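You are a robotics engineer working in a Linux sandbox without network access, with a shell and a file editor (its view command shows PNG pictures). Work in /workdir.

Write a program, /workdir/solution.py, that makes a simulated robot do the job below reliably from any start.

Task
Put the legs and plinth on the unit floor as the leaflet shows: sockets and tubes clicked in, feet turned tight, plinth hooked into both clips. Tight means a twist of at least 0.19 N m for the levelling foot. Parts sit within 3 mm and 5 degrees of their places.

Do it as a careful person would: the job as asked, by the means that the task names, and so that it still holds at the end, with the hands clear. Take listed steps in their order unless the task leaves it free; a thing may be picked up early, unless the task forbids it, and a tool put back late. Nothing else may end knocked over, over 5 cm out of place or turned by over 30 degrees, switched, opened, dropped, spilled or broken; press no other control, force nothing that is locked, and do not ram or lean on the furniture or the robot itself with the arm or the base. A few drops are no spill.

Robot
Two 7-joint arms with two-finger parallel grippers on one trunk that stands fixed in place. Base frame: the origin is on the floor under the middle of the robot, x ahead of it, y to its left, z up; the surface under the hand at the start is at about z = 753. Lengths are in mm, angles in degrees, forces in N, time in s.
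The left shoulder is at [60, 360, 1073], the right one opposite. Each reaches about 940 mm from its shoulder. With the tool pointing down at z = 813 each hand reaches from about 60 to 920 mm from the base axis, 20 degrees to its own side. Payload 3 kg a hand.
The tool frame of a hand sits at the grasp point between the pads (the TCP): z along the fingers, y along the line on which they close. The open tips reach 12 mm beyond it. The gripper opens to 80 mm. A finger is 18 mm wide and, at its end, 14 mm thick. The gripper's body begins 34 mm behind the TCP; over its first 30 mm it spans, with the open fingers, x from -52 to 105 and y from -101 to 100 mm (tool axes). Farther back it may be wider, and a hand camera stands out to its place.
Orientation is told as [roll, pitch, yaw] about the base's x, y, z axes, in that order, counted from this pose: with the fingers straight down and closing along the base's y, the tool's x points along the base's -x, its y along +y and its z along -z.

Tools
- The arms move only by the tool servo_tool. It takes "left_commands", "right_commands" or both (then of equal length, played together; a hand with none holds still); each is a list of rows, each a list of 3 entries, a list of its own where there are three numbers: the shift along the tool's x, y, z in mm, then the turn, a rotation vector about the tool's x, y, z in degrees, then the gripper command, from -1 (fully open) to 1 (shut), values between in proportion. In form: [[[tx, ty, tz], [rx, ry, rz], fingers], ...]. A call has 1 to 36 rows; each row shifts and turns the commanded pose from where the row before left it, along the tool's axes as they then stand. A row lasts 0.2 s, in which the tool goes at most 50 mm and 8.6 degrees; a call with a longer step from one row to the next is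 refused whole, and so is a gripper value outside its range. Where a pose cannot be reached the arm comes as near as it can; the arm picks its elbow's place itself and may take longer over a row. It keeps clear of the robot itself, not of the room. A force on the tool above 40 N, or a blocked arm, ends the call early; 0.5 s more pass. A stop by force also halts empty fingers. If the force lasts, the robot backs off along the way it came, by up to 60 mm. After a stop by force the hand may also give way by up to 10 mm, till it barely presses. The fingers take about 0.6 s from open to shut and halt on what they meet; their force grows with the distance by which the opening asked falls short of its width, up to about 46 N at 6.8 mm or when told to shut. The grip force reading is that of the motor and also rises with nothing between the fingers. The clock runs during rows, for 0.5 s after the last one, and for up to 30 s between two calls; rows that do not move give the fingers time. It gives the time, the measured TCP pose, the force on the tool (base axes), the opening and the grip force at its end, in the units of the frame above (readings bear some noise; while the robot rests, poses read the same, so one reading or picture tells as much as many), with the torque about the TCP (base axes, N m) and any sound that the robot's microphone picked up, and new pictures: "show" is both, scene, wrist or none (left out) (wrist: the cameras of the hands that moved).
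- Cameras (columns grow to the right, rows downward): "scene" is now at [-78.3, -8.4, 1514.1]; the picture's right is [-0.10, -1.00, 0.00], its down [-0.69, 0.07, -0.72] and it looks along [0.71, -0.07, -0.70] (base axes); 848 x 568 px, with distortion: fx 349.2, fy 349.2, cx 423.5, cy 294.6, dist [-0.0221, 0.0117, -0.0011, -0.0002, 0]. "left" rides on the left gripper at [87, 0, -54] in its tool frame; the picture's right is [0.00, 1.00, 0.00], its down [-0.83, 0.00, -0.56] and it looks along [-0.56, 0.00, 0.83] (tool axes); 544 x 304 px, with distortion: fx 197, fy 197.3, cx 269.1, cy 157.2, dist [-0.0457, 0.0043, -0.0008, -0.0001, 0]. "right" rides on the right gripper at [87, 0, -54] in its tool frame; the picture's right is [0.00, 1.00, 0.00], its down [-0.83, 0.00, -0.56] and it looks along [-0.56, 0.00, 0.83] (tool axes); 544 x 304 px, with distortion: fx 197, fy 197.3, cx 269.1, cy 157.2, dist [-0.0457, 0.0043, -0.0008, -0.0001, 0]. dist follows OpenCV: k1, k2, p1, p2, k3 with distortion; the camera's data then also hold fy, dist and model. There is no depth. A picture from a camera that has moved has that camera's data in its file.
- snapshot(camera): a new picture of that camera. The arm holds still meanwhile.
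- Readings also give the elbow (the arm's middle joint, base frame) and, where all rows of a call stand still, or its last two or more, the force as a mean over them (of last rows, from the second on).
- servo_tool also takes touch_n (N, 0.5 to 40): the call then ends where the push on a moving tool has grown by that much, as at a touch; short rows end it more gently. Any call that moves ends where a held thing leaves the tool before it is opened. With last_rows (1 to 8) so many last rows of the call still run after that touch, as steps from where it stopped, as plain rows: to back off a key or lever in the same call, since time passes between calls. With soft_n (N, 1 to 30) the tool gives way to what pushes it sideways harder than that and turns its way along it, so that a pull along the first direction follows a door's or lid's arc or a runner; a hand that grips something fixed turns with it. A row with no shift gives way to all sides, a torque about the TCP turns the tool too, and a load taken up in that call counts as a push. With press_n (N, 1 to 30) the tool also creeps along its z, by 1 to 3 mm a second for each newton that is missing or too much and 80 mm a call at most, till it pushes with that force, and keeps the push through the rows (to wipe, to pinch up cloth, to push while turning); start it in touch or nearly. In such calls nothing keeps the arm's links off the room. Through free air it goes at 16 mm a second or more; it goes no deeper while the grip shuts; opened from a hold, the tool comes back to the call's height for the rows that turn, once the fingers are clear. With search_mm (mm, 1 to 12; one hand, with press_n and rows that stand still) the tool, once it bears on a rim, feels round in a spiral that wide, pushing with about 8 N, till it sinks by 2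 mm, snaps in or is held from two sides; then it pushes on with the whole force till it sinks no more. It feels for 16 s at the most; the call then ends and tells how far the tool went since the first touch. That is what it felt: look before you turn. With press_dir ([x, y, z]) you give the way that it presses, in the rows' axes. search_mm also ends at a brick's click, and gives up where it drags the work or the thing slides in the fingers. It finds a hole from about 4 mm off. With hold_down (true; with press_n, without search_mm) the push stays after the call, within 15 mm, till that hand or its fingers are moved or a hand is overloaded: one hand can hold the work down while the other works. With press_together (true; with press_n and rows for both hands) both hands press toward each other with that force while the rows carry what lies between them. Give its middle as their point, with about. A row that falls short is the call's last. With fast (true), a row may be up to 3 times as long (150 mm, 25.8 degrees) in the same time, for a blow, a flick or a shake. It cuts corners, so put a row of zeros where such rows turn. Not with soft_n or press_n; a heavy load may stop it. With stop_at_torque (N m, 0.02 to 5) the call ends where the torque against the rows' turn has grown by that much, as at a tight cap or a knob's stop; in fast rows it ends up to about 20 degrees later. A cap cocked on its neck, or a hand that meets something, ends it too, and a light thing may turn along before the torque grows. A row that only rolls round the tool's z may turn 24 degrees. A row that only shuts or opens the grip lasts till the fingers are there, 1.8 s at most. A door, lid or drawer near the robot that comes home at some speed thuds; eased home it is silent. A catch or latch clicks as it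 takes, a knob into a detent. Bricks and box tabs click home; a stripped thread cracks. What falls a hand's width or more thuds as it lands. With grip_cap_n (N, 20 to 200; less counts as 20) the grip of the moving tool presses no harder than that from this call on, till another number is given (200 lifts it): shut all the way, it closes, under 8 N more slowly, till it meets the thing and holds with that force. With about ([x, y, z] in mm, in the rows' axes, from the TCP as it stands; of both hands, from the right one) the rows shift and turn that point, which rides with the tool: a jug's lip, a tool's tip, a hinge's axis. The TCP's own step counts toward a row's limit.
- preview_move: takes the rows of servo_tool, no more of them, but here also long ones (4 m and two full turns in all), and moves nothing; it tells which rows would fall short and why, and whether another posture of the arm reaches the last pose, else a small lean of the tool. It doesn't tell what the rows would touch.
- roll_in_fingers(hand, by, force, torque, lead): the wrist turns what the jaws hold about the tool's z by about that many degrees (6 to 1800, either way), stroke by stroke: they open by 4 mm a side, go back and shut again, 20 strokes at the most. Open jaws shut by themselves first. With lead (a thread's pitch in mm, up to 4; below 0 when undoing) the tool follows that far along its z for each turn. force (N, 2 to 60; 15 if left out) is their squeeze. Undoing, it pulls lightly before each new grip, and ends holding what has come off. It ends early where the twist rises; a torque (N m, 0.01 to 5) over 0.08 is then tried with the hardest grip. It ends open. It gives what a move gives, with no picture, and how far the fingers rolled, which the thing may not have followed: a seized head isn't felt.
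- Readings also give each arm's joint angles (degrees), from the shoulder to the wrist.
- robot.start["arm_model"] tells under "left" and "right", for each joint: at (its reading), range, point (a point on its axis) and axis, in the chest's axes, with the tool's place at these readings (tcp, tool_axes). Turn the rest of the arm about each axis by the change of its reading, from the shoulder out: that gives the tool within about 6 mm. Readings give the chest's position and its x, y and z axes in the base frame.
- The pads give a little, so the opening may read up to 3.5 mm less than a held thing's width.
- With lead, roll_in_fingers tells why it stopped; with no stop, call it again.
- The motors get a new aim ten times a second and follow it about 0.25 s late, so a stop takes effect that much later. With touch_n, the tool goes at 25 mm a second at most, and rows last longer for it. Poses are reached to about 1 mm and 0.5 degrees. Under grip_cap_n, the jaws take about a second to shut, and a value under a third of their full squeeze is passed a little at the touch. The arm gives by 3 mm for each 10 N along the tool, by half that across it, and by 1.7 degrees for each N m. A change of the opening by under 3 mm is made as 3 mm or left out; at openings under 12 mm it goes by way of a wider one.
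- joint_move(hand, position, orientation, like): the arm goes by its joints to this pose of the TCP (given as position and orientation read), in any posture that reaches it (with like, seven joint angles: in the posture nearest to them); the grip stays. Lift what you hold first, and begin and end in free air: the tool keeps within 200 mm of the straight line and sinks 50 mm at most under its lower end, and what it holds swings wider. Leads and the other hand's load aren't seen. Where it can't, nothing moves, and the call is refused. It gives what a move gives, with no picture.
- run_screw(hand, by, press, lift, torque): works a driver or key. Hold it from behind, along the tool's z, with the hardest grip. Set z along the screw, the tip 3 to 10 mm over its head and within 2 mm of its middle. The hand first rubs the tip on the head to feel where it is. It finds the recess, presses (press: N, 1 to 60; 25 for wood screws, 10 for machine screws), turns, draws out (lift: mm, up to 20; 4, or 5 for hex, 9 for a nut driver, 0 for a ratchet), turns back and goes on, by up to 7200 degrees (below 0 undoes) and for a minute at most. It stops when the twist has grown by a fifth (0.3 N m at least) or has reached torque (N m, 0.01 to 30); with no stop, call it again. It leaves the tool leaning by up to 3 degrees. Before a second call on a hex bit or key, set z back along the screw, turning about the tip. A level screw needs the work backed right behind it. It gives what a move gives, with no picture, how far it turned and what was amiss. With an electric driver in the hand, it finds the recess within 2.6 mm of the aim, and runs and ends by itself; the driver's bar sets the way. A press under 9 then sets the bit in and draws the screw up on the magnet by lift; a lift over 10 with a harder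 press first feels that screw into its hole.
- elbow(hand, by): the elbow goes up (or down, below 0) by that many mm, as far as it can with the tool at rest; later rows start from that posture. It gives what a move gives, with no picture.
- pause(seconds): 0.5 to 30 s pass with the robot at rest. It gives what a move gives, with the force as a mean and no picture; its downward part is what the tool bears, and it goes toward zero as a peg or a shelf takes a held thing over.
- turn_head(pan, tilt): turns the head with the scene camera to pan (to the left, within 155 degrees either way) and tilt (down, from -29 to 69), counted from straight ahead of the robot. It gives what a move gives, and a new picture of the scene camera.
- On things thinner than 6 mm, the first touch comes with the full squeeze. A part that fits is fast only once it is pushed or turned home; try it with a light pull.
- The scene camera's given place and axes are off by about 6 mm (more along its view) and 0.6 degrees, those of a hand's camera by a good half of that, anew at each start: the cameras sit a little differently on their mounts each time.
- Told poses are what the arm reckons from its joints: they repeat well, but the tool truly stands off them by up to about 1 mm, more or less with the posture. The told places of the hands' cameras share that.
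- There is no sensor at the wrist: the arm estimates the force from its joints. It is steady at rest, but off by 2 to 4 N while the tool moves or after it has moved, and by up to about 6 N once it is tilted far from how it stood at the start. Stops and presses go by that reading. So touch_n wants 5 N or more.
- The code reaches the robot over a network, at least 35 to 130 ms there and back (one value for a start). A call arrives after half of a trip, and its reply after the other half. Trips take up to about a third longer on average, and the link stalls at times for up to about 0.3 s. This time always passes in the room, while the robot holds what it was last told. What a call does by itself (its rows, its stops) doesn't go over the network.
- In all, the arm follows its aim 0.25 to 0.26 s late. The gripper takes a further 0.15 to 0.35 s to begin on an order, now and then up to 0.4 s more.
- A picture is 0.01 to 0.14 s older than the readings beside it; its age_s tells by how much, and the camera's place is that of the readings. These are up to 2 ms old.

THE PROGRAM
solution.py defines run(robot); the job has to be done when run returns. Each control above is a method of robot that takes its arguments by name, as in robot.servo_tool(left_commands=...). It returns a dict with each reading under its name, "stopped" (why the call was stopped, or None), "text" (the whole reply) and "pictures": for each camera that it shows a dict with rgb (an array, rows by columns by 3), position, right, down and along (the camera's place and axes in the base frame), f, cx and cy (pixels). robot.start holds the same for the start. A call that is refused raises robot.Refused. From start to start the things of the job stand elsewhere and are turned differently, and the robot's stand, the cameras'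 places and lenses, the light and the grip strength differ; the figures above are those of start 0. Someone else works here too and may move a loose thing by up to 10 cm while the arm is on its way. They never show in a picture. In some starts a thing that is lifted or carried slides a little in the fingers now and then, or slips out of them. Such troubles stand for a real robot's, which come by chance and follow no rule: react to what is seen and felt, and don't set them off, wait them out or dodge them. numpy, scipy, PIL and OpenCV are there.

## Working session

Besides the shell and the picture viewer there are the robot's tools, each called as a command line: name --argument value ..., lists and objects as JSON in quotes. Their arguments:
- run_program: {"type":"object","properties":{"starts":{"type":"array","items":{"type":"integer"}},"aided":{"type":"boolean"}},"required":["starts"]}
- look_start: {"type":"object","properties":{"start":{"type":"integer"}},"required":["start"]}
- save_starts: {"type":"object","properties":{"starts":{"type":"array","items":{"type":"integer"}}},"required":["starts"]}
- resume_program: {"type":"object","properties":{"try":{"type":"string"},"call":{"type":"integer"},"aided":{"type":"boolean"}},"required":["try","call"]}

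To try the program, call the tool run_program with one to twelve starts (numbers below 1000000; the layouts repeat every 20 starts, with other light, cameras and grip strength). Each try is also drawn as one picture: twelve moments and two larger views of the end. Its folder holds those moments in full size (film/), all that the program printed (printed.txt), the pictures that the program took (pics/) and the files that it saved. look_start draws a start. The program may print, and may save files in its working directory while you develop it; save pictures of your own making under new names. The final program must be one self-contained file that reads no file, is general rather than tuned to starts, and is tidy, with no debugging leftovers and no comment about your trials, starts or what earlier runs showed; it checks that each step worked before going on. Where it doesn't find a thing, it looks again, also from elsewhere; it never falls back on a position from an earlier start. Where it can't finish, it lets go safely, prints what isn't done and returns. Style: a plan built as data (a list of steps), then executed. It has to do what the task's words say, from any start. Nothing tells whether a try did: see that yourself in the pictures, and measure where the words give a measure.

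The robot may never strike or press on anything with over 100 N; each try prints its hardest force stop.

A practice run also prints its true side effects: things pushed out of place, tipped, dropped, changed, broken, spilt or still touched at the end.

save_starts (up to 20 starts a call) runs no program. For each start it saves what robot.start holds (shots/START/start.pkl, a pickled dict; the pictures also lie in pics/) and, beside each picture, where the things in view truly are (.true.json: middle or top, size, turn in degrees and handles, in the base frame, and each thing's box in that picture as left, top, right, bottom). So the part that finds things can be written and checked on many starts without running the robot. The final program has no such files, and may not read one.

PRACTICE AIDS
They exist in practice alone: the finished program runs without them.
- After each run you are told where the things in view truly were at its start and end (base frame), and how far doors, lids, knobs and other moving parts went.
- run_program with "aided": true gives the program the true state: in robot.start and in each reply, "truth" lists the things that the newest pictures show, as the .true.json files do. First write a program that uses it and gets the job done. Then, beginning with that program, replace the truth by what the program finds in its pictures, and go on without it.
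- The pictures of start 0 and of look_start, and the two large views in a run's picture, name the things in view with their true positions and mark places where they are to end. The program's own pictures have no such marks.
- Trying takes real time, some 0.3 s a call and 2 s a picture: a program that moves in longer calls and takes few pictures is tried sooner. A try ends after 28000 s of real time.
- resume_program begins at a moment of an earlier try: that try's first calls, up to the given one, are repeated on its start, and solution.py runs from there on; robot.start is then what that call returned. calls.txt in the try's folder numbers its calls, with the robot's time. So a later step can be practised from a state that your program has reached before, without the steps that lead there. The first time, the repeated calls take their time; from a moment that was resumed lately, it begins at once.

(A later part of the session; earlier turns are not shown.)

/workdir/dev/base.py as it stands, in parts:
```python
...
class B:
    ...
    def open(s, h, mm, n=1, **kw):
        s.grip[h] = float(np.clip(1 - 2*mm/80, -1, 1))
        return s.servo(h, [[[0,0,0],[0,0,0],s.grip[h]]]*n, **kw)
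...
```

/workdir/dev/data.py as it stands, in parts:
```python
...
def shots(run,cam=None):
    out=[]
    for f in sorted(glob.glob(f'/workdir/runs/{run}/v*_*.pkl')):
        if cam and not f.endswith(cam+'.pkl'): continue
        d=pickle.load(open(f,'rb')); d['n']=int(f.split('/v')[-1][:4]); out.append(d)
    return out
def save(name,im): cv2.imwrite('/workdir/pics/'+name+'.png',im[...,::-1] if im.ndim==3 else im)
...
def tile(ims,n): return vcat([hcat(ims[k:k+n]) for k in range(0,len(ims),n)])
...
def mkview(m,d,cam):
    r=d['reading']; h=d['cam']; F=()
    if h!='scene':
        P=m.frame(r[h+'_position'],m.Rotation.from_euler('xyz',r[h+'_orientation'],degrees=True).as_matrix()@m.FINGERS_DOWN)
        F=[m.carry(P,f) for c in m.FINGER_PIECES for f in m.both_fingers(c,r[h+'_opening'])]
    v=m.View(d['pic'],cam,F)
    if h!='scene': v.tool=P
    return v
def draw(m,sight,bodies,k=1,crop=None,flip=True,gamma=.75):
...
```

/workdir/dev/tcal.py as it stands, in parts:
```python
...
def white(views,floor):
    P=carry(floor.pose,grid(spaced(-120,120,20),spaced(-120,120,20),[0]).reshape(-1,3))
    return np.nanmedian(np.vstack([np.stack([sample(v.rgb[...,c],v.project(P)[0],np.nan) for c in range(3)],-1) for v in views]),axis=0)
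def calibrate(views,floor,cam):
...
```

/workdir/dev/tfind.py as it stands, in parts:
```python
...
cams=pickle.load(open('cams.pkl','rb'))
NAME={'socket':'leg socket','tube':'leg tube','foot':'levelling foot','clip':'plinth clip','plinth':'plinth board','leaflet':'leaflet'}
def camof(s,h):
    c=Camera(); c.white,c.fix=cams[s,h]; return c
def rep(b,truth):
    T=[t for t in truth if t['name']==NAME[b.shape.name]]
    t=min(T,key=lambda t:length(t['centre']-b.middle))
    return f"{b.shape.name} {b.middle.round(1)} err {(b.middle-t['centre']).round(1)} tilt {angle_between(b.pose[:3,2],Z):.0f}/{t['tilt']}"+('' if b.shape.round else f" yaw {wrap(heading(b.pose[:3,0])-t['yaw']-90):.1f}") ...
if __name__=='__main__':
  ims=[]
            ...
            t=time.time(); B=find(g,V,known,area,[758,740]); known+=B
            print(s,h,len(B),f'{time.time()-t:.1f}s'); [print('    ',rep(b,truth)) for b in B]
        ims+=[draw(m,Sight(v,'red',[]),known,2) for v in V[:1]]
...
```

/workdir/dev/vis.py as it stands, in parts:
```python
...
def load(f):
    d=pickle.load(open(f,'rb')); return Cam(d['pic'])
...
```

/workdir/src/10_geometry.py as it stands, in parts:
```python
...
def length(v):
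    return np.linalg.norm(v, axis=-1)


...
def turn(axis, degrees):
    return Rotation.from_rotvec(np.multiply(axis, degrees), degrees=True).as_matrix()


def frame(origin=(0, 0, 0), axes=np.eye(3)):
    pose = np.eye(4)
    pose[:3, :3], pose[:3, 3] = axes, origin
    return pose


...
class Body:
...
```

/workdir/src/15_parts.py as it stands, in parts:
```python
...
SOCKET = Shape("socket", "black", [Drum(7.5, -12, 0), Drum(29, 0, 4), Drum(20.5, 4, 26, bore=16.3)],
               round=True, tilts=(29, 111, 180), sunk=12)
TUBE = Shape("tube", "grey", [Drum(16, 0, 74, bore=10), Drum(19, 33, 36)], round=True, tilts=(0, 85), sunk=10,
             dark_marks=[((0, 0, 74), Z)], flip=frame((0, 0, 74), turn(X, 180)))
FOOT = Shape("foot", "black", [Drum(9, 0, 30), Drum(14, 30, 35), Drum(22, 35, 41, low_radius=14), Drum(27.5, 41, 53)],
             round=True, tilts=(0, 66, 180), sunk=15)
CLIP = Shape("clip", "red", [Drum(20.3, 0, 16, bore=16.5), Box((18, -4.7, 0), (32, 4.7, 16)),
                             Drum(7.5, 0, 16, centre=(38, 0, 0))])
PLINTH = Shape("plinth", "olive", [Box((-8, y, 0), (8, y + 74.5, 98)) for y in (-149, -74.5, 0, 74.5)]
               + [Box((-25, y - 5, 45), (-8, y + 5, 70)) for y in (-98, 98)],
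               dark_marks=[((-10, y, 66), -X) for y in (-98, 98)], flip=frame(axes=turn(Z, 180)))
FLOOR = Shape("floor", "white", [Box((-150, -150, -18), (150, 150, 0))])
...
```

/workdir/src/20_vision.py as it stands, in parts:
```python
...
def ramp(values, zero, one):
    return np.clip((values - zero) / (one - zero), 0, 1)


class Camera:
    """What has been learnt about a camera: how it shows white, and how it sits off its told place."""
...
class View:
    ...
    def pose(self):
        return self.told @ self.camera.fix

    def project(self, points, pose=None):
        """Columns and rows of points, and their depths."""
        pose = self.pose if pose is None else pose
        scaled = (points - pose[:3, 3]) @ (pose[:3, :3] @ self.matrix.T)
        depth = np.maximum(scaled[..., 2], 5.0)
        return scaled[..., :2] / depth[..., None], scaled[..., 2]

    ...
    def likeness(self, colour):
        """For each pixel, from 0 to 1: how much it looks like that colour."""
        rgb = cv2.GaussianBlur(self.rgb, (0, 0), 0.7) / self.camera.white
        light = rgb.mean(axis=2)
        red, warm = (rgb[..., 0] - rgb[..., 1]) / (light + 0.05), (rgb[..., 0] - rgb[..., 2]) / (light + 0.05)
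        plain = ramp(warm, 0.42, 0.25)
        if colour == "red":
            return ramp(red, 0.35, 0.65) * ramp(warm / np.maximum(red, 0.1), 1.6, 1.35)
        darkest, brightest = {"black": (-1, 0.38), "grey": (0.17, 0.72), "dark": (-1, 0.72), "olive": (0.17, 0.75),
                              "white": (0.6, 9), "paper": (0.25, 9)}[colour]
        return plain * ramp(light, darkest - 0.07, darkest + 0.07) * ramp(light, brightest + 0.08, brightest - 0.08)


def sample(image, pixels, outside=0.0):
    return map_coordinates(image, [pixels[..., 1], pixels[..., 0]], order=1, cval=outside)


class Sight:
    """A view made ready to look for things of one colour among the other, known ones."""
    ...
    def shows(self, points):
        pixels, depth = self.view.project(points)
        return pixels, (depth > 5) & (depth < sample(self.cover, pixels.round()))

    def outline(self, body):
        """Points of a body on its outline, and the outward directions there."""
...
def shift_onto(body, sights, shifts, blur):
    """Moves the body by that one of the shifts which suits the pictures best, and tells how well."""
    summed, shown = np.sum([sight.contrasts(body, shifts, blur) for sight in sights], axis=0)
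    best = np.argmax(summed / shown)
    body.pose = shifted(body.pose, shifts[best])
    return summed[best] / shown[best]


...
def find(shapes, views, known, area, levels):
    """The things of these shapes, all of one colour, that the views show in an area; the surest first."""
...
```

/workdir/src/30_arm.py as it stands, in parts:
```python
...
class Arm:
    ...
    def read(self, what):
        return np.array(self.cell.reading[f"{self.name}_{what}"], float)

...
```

```bash
cd /workdir/dev; cat > t0.py <<'E'
from tfind import *
def ld(f,h):
    d=pickle.load(open(f,'rb')); d['cam']=h; return d
C0={}
import os
if os.path.exists('c0.pkl'):
  for h,(w,f) in pickle.load(open('c0.pkl','rb')).items(): C0[h]=Camera(); C0[h].white=w; C0[h].fix=f
else:
  for h in('left','right'):
    cam=Camera(); V=[View(pickle.load(open(f'../runs/004_start0/cal_{h}{i}.pkl','rb'))['pic'],cam) for i in range(6)]; fl=Body(FLOOR,frame((720,-60,758)))
    cam.white=white(V,fl); calibrate(V,fl,cam); C0[h]=cam
  pickle.dump({h:(c.white,c.fix) for h,c in C0.items()},open('c0.pkl','wb'))
def tbody(shape,t,ground=-np.inf):
    R=turn(Z,t['yaw']+90); return Body(shape,frame(np.array(t['centre'])-R@shape.middle,R),ground)
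if __name__=='__main__':
  ims=[]
  for f,h,shape,near in(('s1_up','left',SOCKET,(685,202)),('s2_done','left',SOCKET,(620,38)),('t1_over','right',TUBE,(620,38)),('t2_pre','right',TUBE,(770,-300)),('f0_over','right',FOOT,(792,-158)),('f2_up','left',FOOT,(770,292)),('cFR_pre','right',CLIP,(699,-390)),('f3_b','left',CLIP,(805,38)),('clipoverFR','right',CLIP,(800,-158))):
    d=ld(f'../runs/012_start0/{f}.pkl',h); v=mkview(m,d,C0[h]); t=min([t for t in d['truth'] if t['name']==NAME[shape.name]],key=lambda t:length(np.array(t['centre'][:2])-near))
    b=tbody(shape,t,758); S=[Sight(v,shape.colour,[])]; q=fit(b,S,(3,3,3,2,2,3)); print(f,rep(b,d['truth']),round(q,2),shift_onto(b,S,np.zeros((1,3)),0).round(2))
    ims.append(draw(m,S[0],[b],3,240,gamma=.6))
  save('m1',tile(ims,3))
E
python3 t0.py
```

```text
    [0.57 0.19 0.56 0.19] [720. -56. 764.]
   cal 16 fix [-2.52 -2.07 -1.06 -0.07 -0.29 -0.09] floor [718.96 -58.96 759.55] -0.09 rms 0.11599999999999999 sd [0.68 1.41 1.75 0.33 0.45 2.14]
    [0.72 0.18 0.72 0.18] [720. -60. 764.]
   cal 19 fix [-1.56 -2.27  4.19  0.06 -0.07 -0.14] floor [720.53 -61.3  758.2 ] 0.05 rms 0.17600000000000002 sd [0.72 0.71 0.58 0.17 0.27 0.63]
s1_up socket [684.5 203.7 803.2] err [-0.5  1.7  2.2] tilt 1/1 q 0.00 0.78 0.3
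s2_done socket [619.6  38.7 767. ] err [-0.4  0.7  2. ] tilt 1/0 q 0.00 0.85 0.72
t1_over tube [622.5  37.9 834.7] err [ 1.5 -1.1 -0.3] tilt 0/0 q 0.00 0.82 0.65
t2_pre tube [ 771.4 -301.6  784.4] err [ 1.4 -1.6 -0.6] tilt 0/0 q 0.00 0.76 0.54
f0_over foot [ 792.2 -160.8  880.3] err [ 1.2 -1.8  1.3] tilt 0/0 q 0.00 0.65 0.34
f2_up foot [770.9 293.4 808. ] err [0.9 1.4 1. ] tilt 0/0 q 0.00 0.65 0.29
cFR_pre clip [ 699.2 -391.3  766.8] err [ 0.2 -1.3  0.8] tilt 1/0 yaw 1.2 q 0.00 0.87 0.72
f3_b clip [803.7  38.6 810.3] err [-1.3  1.6  2.3] tilt 0/0 yaw 0.8 q 0.00 0.69 0.46
clipoverFR clip [ 802.5 -160.7  861.5] err [ 0.5 -1.7  1.5] tilt 1/0 yaw -0.3 q 0.00 0.79 0.5
```

View /workdir/pics/m1.png

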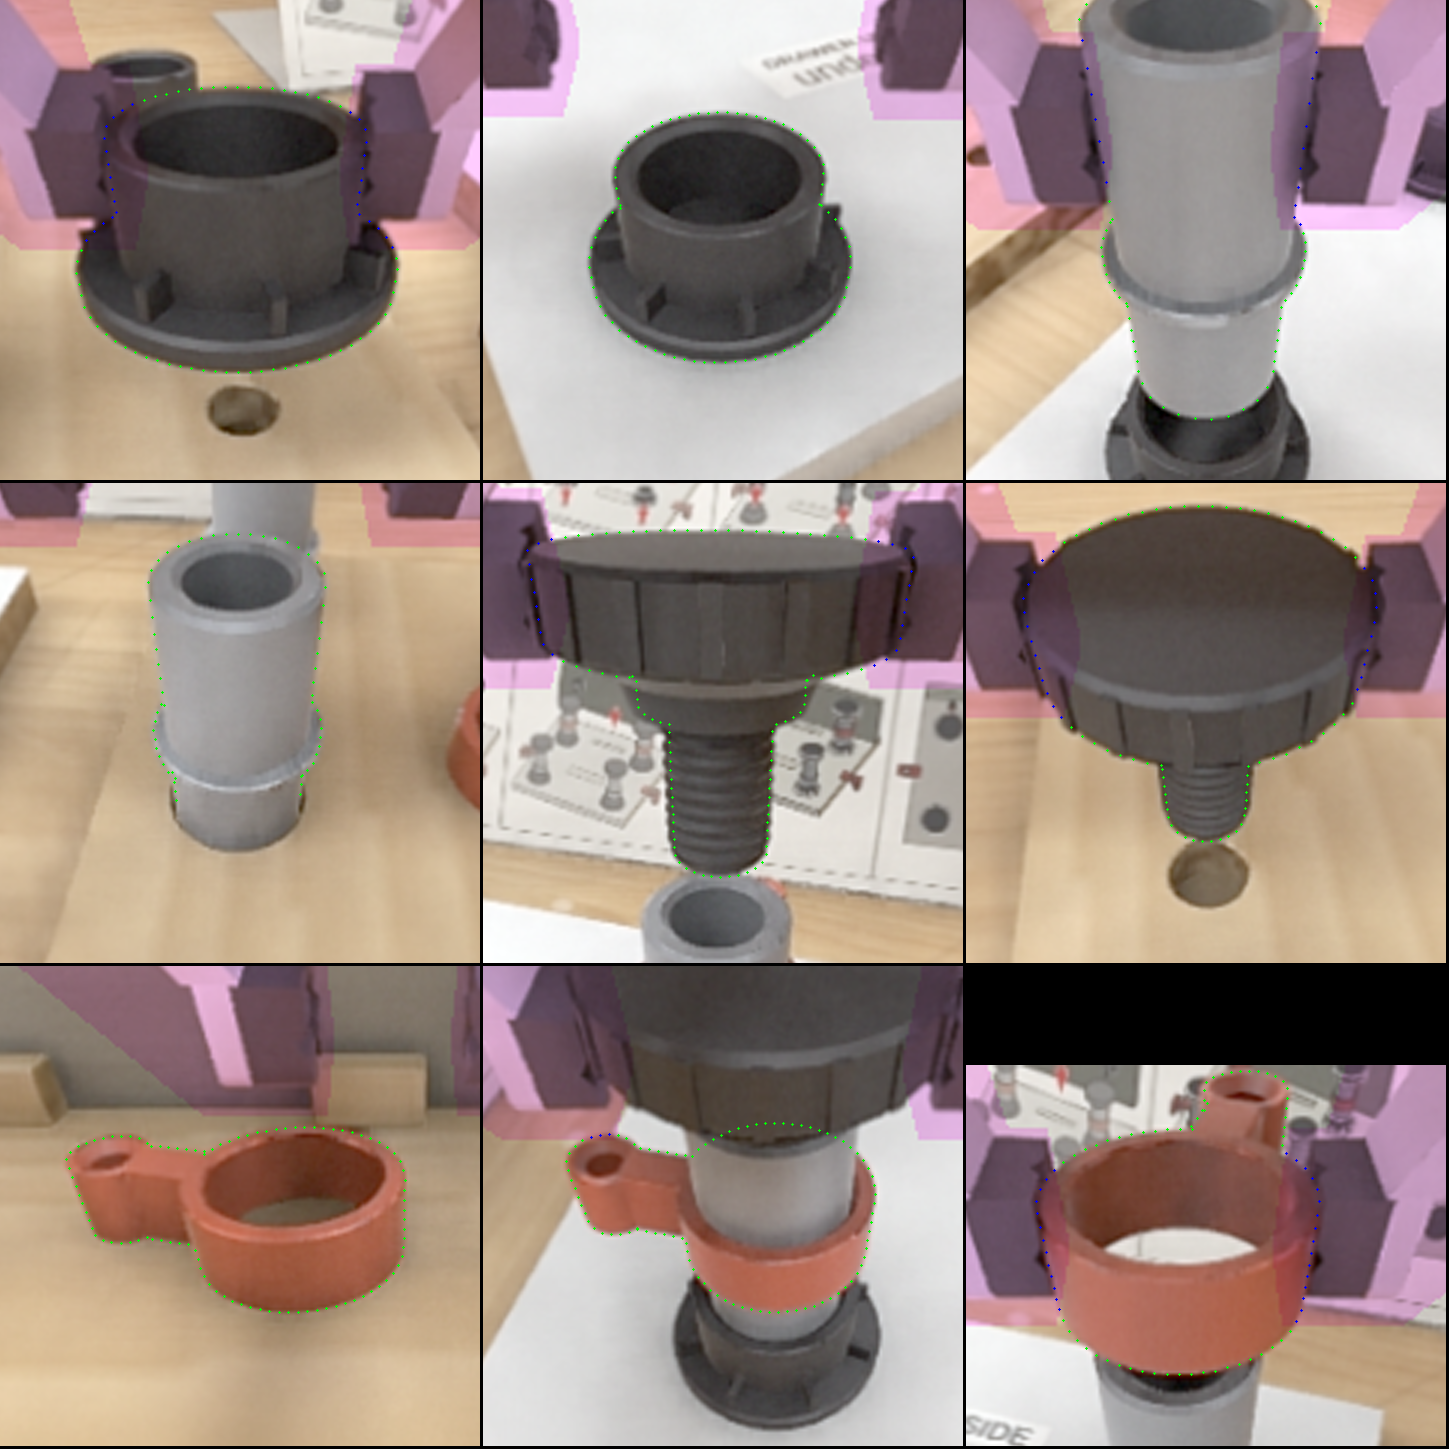

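```bash
cd /workdir/dev; cat > t.py <<'E'
from t0 import *
def stats(v,b,lab):
    S=Sight(v,b.shape.colour,[]); P,n=S.outline(b); uv,sh=S.shows(P); rgb=cv2.GaussianBlur(v.rgb,(0,0),.7)/v.camera.white
    out=lab+' '+b.shape.name
    for k in(-3,3):
        c=np.stack([sample(rgb[...,i],(uv+k*n)[sh]) for i in range(3)],-1); l=c.mean(1); pc=lambda x:np.percentile(x,[10,50,90])
        out+=f"  {'in' if k<0 else 'out'} v{pc(l)} w{pc((c[:,0]-c[:,2])/(l+.05))}"+(f" r{pc((c[:,0]-c[:,1])/(l+.05))}" if b.shape is CLIP else '')
    print(out)
for f,h,shape,near in(('s1_up','left',SOCKET,(685,202)),('s2_over','left',SOCKET,(620,38)),('t1_over','right',TUBE,(620,38)),('t2_pre','right',TUBE,(770,-300)),('t1_done','right',TUBE,(620,38)),('f0_over','right',FOOT,(792,-158)),('f2_up','left',FOOT,(770,292)),('f2_over','left',FOOT,(620,38)),('cFR_pre','right',CLIP,(699,-390)),('f3_b','left',CLIP,(805,38)),('clipoverFR','right',CLIP,(800,-158))):
    d=ld(f'../runs/012_start0/{f}.pkl',h); v=mkview(m,d,C0[h]); t=min([t for t in d['truth'] if t['name']==NAME[shape.name]],key=lambda t:length(np.array(t['centre'][:2])-near))
    b=tbody(shape,t,758); fit(b,[Sight(v,shape.colour,[])],(3,3,3,2,2,3)); stats(v,b,f)
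for s in(12,13,15,17):
  for h,ks in(('left',(7,9,10,11)),('right',(7,10,11))):
    D=shots(f'013_start{s}',h)
    for k in ks:
        if k>=len(D): continue
        d=D[k]; v=mkview(m,d,camof(s,h)); T=[t for t in d['truth'] if t['name'] in('leg socket','leg tube')]
        t=min(T,key=lambda t:length(np.array(t['centre'])-v.tool[:3,3])); shape=SOCKET if 'socket' in t['name'] else TUBE
        b=tbody(shape,t,758); fit(b,[Sight(v,shape.colour,[])],(3,3,3,2,2,3)); stats(v,b,f'{s}{h[0]}{k}')
E
python3 t.py
```

```text
s1_up socket  in v[0.11 0.16 0.18] w[0.09 0.21 0.27]  out v[0.45 0.55 0.76] w[0.2  0.47 0.52]
s2_over socket  in v[0.1  0.17 0.2 ] w[0.05 0.12 0.16]  out v[0.43 0.74 1.08] w[-0.01  0.01  0.03]
t1_over tube  in v[0.3  0.44 0.56] w[-0.    0.03  0.09]  out v[0.04 0.79 1.1 ] w[-0.    0.01  0.49]
t2_pre tube  in v[0.36 0.44 0.61] w[-0.04  0.03  0.14]  out v[0.39 0.54 0.66] w[0.07 0.49 0.54]
t1_done tube  in v[0.15 0.49 0.6 ] w[-0.04 -0.01  0.06]  out v[0.12 0.72 1.05] w[-0.    0.05  0.49]
f0_over foot  in v[0.11 0.16 0.32] w[0.07 0.13 0.32]  out v[0.31 0.74 0.95] w[0.05 0.07 0.16]
f2_up foot  in v[0.12 0.15 0.19] w[0.12 0.24 0.45]  out v[0.47 0.6  0.79] w[0.47 0.51 0.56]
f2_over foot  in v[0.13 0.15 0.18] w[0.07 0.12 0.18]  out v[0.21 0.85 0.99] w[-0.05  0.01  0.09]
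cFR_pre clip  in v[0.21 0.31 0.42] w[0.97 1.14 1.24] r[0.81 0.92 0.98]  out v[0.32 0.46 0.54] w[0.48 0.53 0.57] r[0.23 0.26 0.28]
f3_b clip  in v[0.14 0.35 0.45] w[0.24 0.9  1.12] r[0.14 0.76 0.93]  out v[0.13 0.65 0.92] w[0.   0.02 0.35] r[0.   0.03 0.19]
clipoverFR clip  in v[0.24 0.34 0.43] w[0.72 0.87 1.15] r[0.61 0.73 0.94]  out v[0.01 0.42 0.85] w[0.   0.09 0.41] r[0.   0.05 0.21]
12l7 socket  in v[0.08 0.15 0.18] w[0.05 0.1  0.16]  out v[0.48 0.55 0.7 ] w[0.43 0.45 0.48]
12l9 socket  in v[0.12 0.18 0.23] w[0.   0.05 0.12]  out v[0.44 0.52 0.71] w[0.42 0.44 0.47]
12l10 socket  in v[0.09 0.14 0.19] w[0.02 0.15 0.27]  out v[0.04 0.47 0.7 ] w[0.05 0.45 0.49]
12l11 socket  in v[0.09 0.14 0.19] w[-0.    0.12  0.29]  out v[0.35 0.5  1.06] w[-0.    0.5   0.53]
12r7 tube  in v[0.35 0.46 0.6 ] w[-0.07 -0.02  0.06]  out v[0.4  0.49 0.52] w[0.45 0.5  0.53]
12r10 tube  in v[0.27 0.39 0.51] w[-0.04 -0.    0.05]  out v[0.4  0.51 0.59] w[0.11 0.49 0.53]
12r11 tube  in v[0.28 0.39 0.51] w[-0.07 -0.02  0.01]  out v[0.66 0.84 0.93] w[-0.03 -0.01  0.11]
13l7 socket  in v[0.1  0.12 0.19] w[0.05 0.13 0.2 ]  out v[0.57 0.64 0.67] w[0.44 0.47 0.51]
13l9 socket  in v[0.11 0.16 0.24] w[0.03 0.08 0.16]  out v[0.36 0.42 0.57] w[0.45 0.48 0.52]
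13l10 socket  in v[0.08 0.14 0.19] w[0.06 0.16 0.28]  out v[0.18 0.46 0.64] w[0.19 0.48 0.51]
13l11 socket  in v[0.1  0.15 0.19] w[0.04 0.08 0.14]  out v[0.53 0.86 1.01] w[-0.01 -0.    0.02]
13r7 tube  in v[0.39 0.5  0.7 ] w[-0.04  0.02  0.1 ]  out v[0.47 0.51 0.56] w[0.46 0.51 0.53]
13r10 tube  in v[0.31 0.42 0.5 ] w[-0.01  0.02  0.08]  out v[0.45 0.55 0.63] w[0.12 0.5  0.57]
13r11 tube  in v[0.29 0.37 0.47] w[-0.02  0.01  0.07]  out v[0.3  0.66 0.94] w[-0.    0.12  0.51]
15l7 socket  in v[0.09 0.16 0.21] w[0.05 0.07 0.14]  out v[0.46 0.6  0.7 ] w[0.4  0.42 0.45]
15l9 socket  in v[0.11 0.16 0.22] w[0.04 0.06 0.1 ]  out v[0.42 0.51 0.62] w[0.4  0.42 0.45]
15l10 socket  in v[0.1  0.15 0.17] w[0.04 0.14 0.2 ]  out v[0.05 0.42 0.76] w[0.08 0.44 0.46]
15l11 socket  in v[0.1  0.15 0.19] w[0.04 0.08 0.15]  out v[0.35 0.57 1.07] w[-0.01  0.01  0.5 ]
15r7 tube  in v[0.35 0.46 0.59] w[-0.05 -0.01  0.09]  out v[0.42 0.51 0.55] w[0.45 0.49 0.52]
15r10 tube  in v[0.23 0.36 0.48] w[-0.05  0.04  0.08]  out v[0.43 0.51 0.6 ] w[0.36 0.49 0.53]
15r11 tube  in v[0.23 0.34 0.52] w[-0.06  0.01  0.1 ]  out v[0.33 0.64 0.88] w[-0.01  0.45  0.57]
17l7 socket  in v[0.09 0.13 0.16] w[0.07 0.11 0.15]  out v[0.51 0.55 0.64] w[0.42 0.43 0.46]
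17l9 socket  in v[0.11 0.15 0.19] w[0.05 0.09 0.15]  out v[0.4  0.47 0.56] w[0.39 0.43 0.45]
17l10 socket  in v[0.08 0.12 0.15] w[0.06 0.17 0.23]  out v[0.07 0.38 0.73] w[0.06 0.47 0.52]
17l11 socket  in v[0.08 0.13 0.16] w[0.02 0.05 0.12]  out v[0.41 0.63 0.97] w[-0.    0.02  0.04]
17r7 tube  in v[0.18 0.41 0.63] w[-0.09  0.05  0.2 ]  out v[0.4  0.65 0.74] w[0.09 0.45 0.53]
```

```bash
cd /workdir; python3 - <<'E'
p='/workdir/src/20_vision.py'; s=open(p).read()
a=s.index('        plain = ramp(warm'); b=s.index('def sample(')
s=s[:a]+'''        reddish = ramp(red, 0.35, 0.65) * ramp(warm / np.maximum(red, 0.1), 1.7, 1.4)
        if colour == "red":
            return reddish
        if colour == "black":
            return ramp(light + 0.2 * warm, 0.45, 0.3) * (1 - reddish)
        darkest, brightest = {"grey": (0.2, 0.72), "dark": (-1, 0.72), "white": (0.5, 9), "paper": (0.2, 9)}[colour]
        return (ramp(warm, 0.42, 0.25) * ramp(light, darkest - 0.07, darkest + 0.07)
                * ramp(light, brightest + 0.08, brightest - 0.08))


'''+s[b:]
open(p,'w').write(s)
E
sed -i 's/"plinth", "olive"/"plinth", "grey"/' src/15_parts.py; cd dev; cat > tdrop.py <<'E'
from tfind import *
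from t0 import tbody
SH={'leg socket':SOCKET,'leg tube':TUBE,'levelling foot':FOOT,'plinth clip':CLIP}
ims=[]
for s in(12,13,15):
    run=f'013_start{s}'; T0=shots(run,'scene')[0]['truth']; T1=shots(run,'scene')[-1]['truth']
    known=[tbody(SH[t['name']],t,758) for t in T0 if t['name'] in SH and any(u['centre']==t['centre'] for u in T1)]+[Body(PLINTH,frame((725,-459.5,758),turn(Z,-90)))]
    for h in('left','right'):
        cam=camof(s,h); V=[mkview(m,d,cam) for d in shots(run,h)[-3:]]; K=list(known)
        for g in([SOCKET,FOOT],[TUBE]):
            t=time.time(); B=find(g,V,K,((520,-600),(930,450)),[758,740]); K+=B
            print(s,h,len(B),f'{time.time()-t:.1f}s'); [print('    ',rep(b,T1),b.pose[:3,2].round(2),b.ground) for b in B]
        if h=='left': ims+=[draw(m,Sight(V[1],'red',[]),[b],3,110) for b in K[len(known):]]
save('m1',tile(ims,6))
E
python3 tdrop.py; python3 tfind.py 7 13 15 17 18 | awk '/^[0-9]/{print; next} {printf "%s ", $NF} END{print ""}' | tr '\n' '|'
```

```text
12 left 2 4.6s
     foot [751.7  10.4 784.7] err [-0.3 -0.6  0.7] tilt 0/0 q 0.64 [0. 0. 1.] 758
     socket [635.1 127.7 759.6] err [ 0.1  0.7 -0.4] tilt 30/29 q 0.49 [0.21 0.46 0.86] 740
12 left 1 1.6s
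     tube [ 655.9 -120.5  796.7] err [-1.1  0.5  1.7] tilt 0/0 q 0.58 [0. 0. 1.] 758
12 right 2 1.4s
     foot [754.7  11.3 782.5] err [ 2.7  0.3 -1.5] tilt 0/0 q 0.71 [0. 0. 1.] 758
     socket [637.1 128.8 758.6] err [ 2.1  1.8 -1.4] tilt 177/29 q 0.47 [-0.05 -0.03 -1.  ] 740
12 right 1 1.9s
     tube [ 658.8 -121.   792.7] err [ 1.8 -0.  -2.3] tilt 0/0 q 0.59 [0. 0. 1.] 758
13 left 2 5.0s
     socket [652.6 -34.6 777.1] err [-0.4  0.4 -0.9] tilt 29/29 q 0.80 [-0.34 -0.34  0.88] 758
     foot [662.2  61.8 784.4] err [-1.8  0.8  0.4] tilt 0/0 q 0.74 [0. 0. 1.] 758
13 left 0 1.6s
13 right 2 2.7s
     socket [652.3 -35.  777.4] err [-0.7 -0.  -0.6] tilt 29/29 q 0.71 [-0.41 -0.27  0.87] 758
     foot [665.4  66.5 778.4] err [ 1.4  5.5 -5.6] tilt 0/0 q 0.63 [0. 0. 1.] 758
13 right 0 1.8s
15 left 2 2.3s
     socket [613.7  38.2 776.1] err [-0.3  1.2  1.1] tilt 20/19 q 0.66 [-0.34 -0.07  0.94] 758
     foot [654.    0.5 777.1] err [-0.   0.5  0.1] tilt 66/66 q 0.55 [0.52 0.75 0.41] 758
15 left 1 1.3s
     tube [ 778.2 -154.5  778. ] err [1.2 0.5 1. ] tilt 86/85 q 0.46 [ 0.68 -0.73  0.07] 758
15 right 1 2.5s
     foot [614.5  57.2 762.3] err [-39.5  57.2 -14.7] tilt 64/66 q 0.51 [-0.04 -0.9   0.44] 740
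15 right 1 1.6s
     tube [ 777.  -157.4  777. ] err [-0.  -2.4 -0. ] tilt 95/85 q 0.49 [-0.68  0.72 -0.09] 758
7 left 8 4.3s|0.77 0.76 0.74 0.74 0.74 0.73 0.71 0.66 7 right 1 1.5s|0.54 7 right 4 1.3s|0.64 0.62 0.62 0.57 7 right 2 0.6s|0.71 0.64 13 left 8 4.3s|0.79 0.79 0.77 0.77 0.76 0.76 0.75 0.72 13 right 1 1.7s|0.55 13 right 4 1.1s|0.65 0.65 0.62 0.60 13 right 2 0.6s|0.73 0.63 15 left 8 4.3s|0.74 0.73 0.72 0.70 0.70 0.70 0.68 0.65 15 right 1 1.8s|0.55 15 right 4 1.0s|0.71 0.67 0.66 0.61 15 right 2 0.7s|0.63 0.62 17 left 8 4.1s|0.70 0.70 0.66 0.65 0.65 0.64 0.62 0.60 17 right 1 1.6s|0.60 17 right 4 1.3s|0.66 0.65 0.61 0.54 17 right 2 0.5s|0.72 0.68 18 left 8 4.3s|0.81 0.81 0.80 0.80 0.79 0.78 0.77 0.74 18 right 1 1.6s|0.53 18 right 4 1.3s|0.67 0.63 0.56 0.49 18 right 2 0.7s|0.77 0.61 |
```

```bash
cd /workdir/dev; cat > t.py <<'E'
from tfind import *
ims=[]
for s,h,k,c in((12,'left',-2,(720,-130)),(13,'left',-3,(690,-110)),(13,'right',-2,(690,-110)),(15,'left',-1,(730,-90)),(15,'right',-1,(730,-90))):
    d=shots(f'013_start{s}',h)[k]; v=mkview(m,d,camof(s,h)); S=Sight(v,'grey',[])
    u=v.project(np.array([*c,777.]))[0].astype(int); sl=np.s_[max(u[1]-50,0):u[1]+50,max(u[0]-80,0):u[0]+80]
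    rgb=v.rgb/v.camera.white; l=rgb.mean(2); w=(rgb[...,0]-rgb[...,2])/(l+.05)
    g=lambda x:np.repeat((255*np.clip(x,0,1)[...,None]).astype(np.uint8),3,2)
    ims+=[cv2.resize(i[sl],None,fx=2.5,fy=2.5,interpolation=cv2.INTER_CUBIC) for i in((220*np.clip(rgb,0,1.15)).astype(np.uint8),g(S.likeness),g(ramp(l,.68,.5)))]
save('m1',tile(ims,3))
E
python3 t.py
```

```text
(no output)
```

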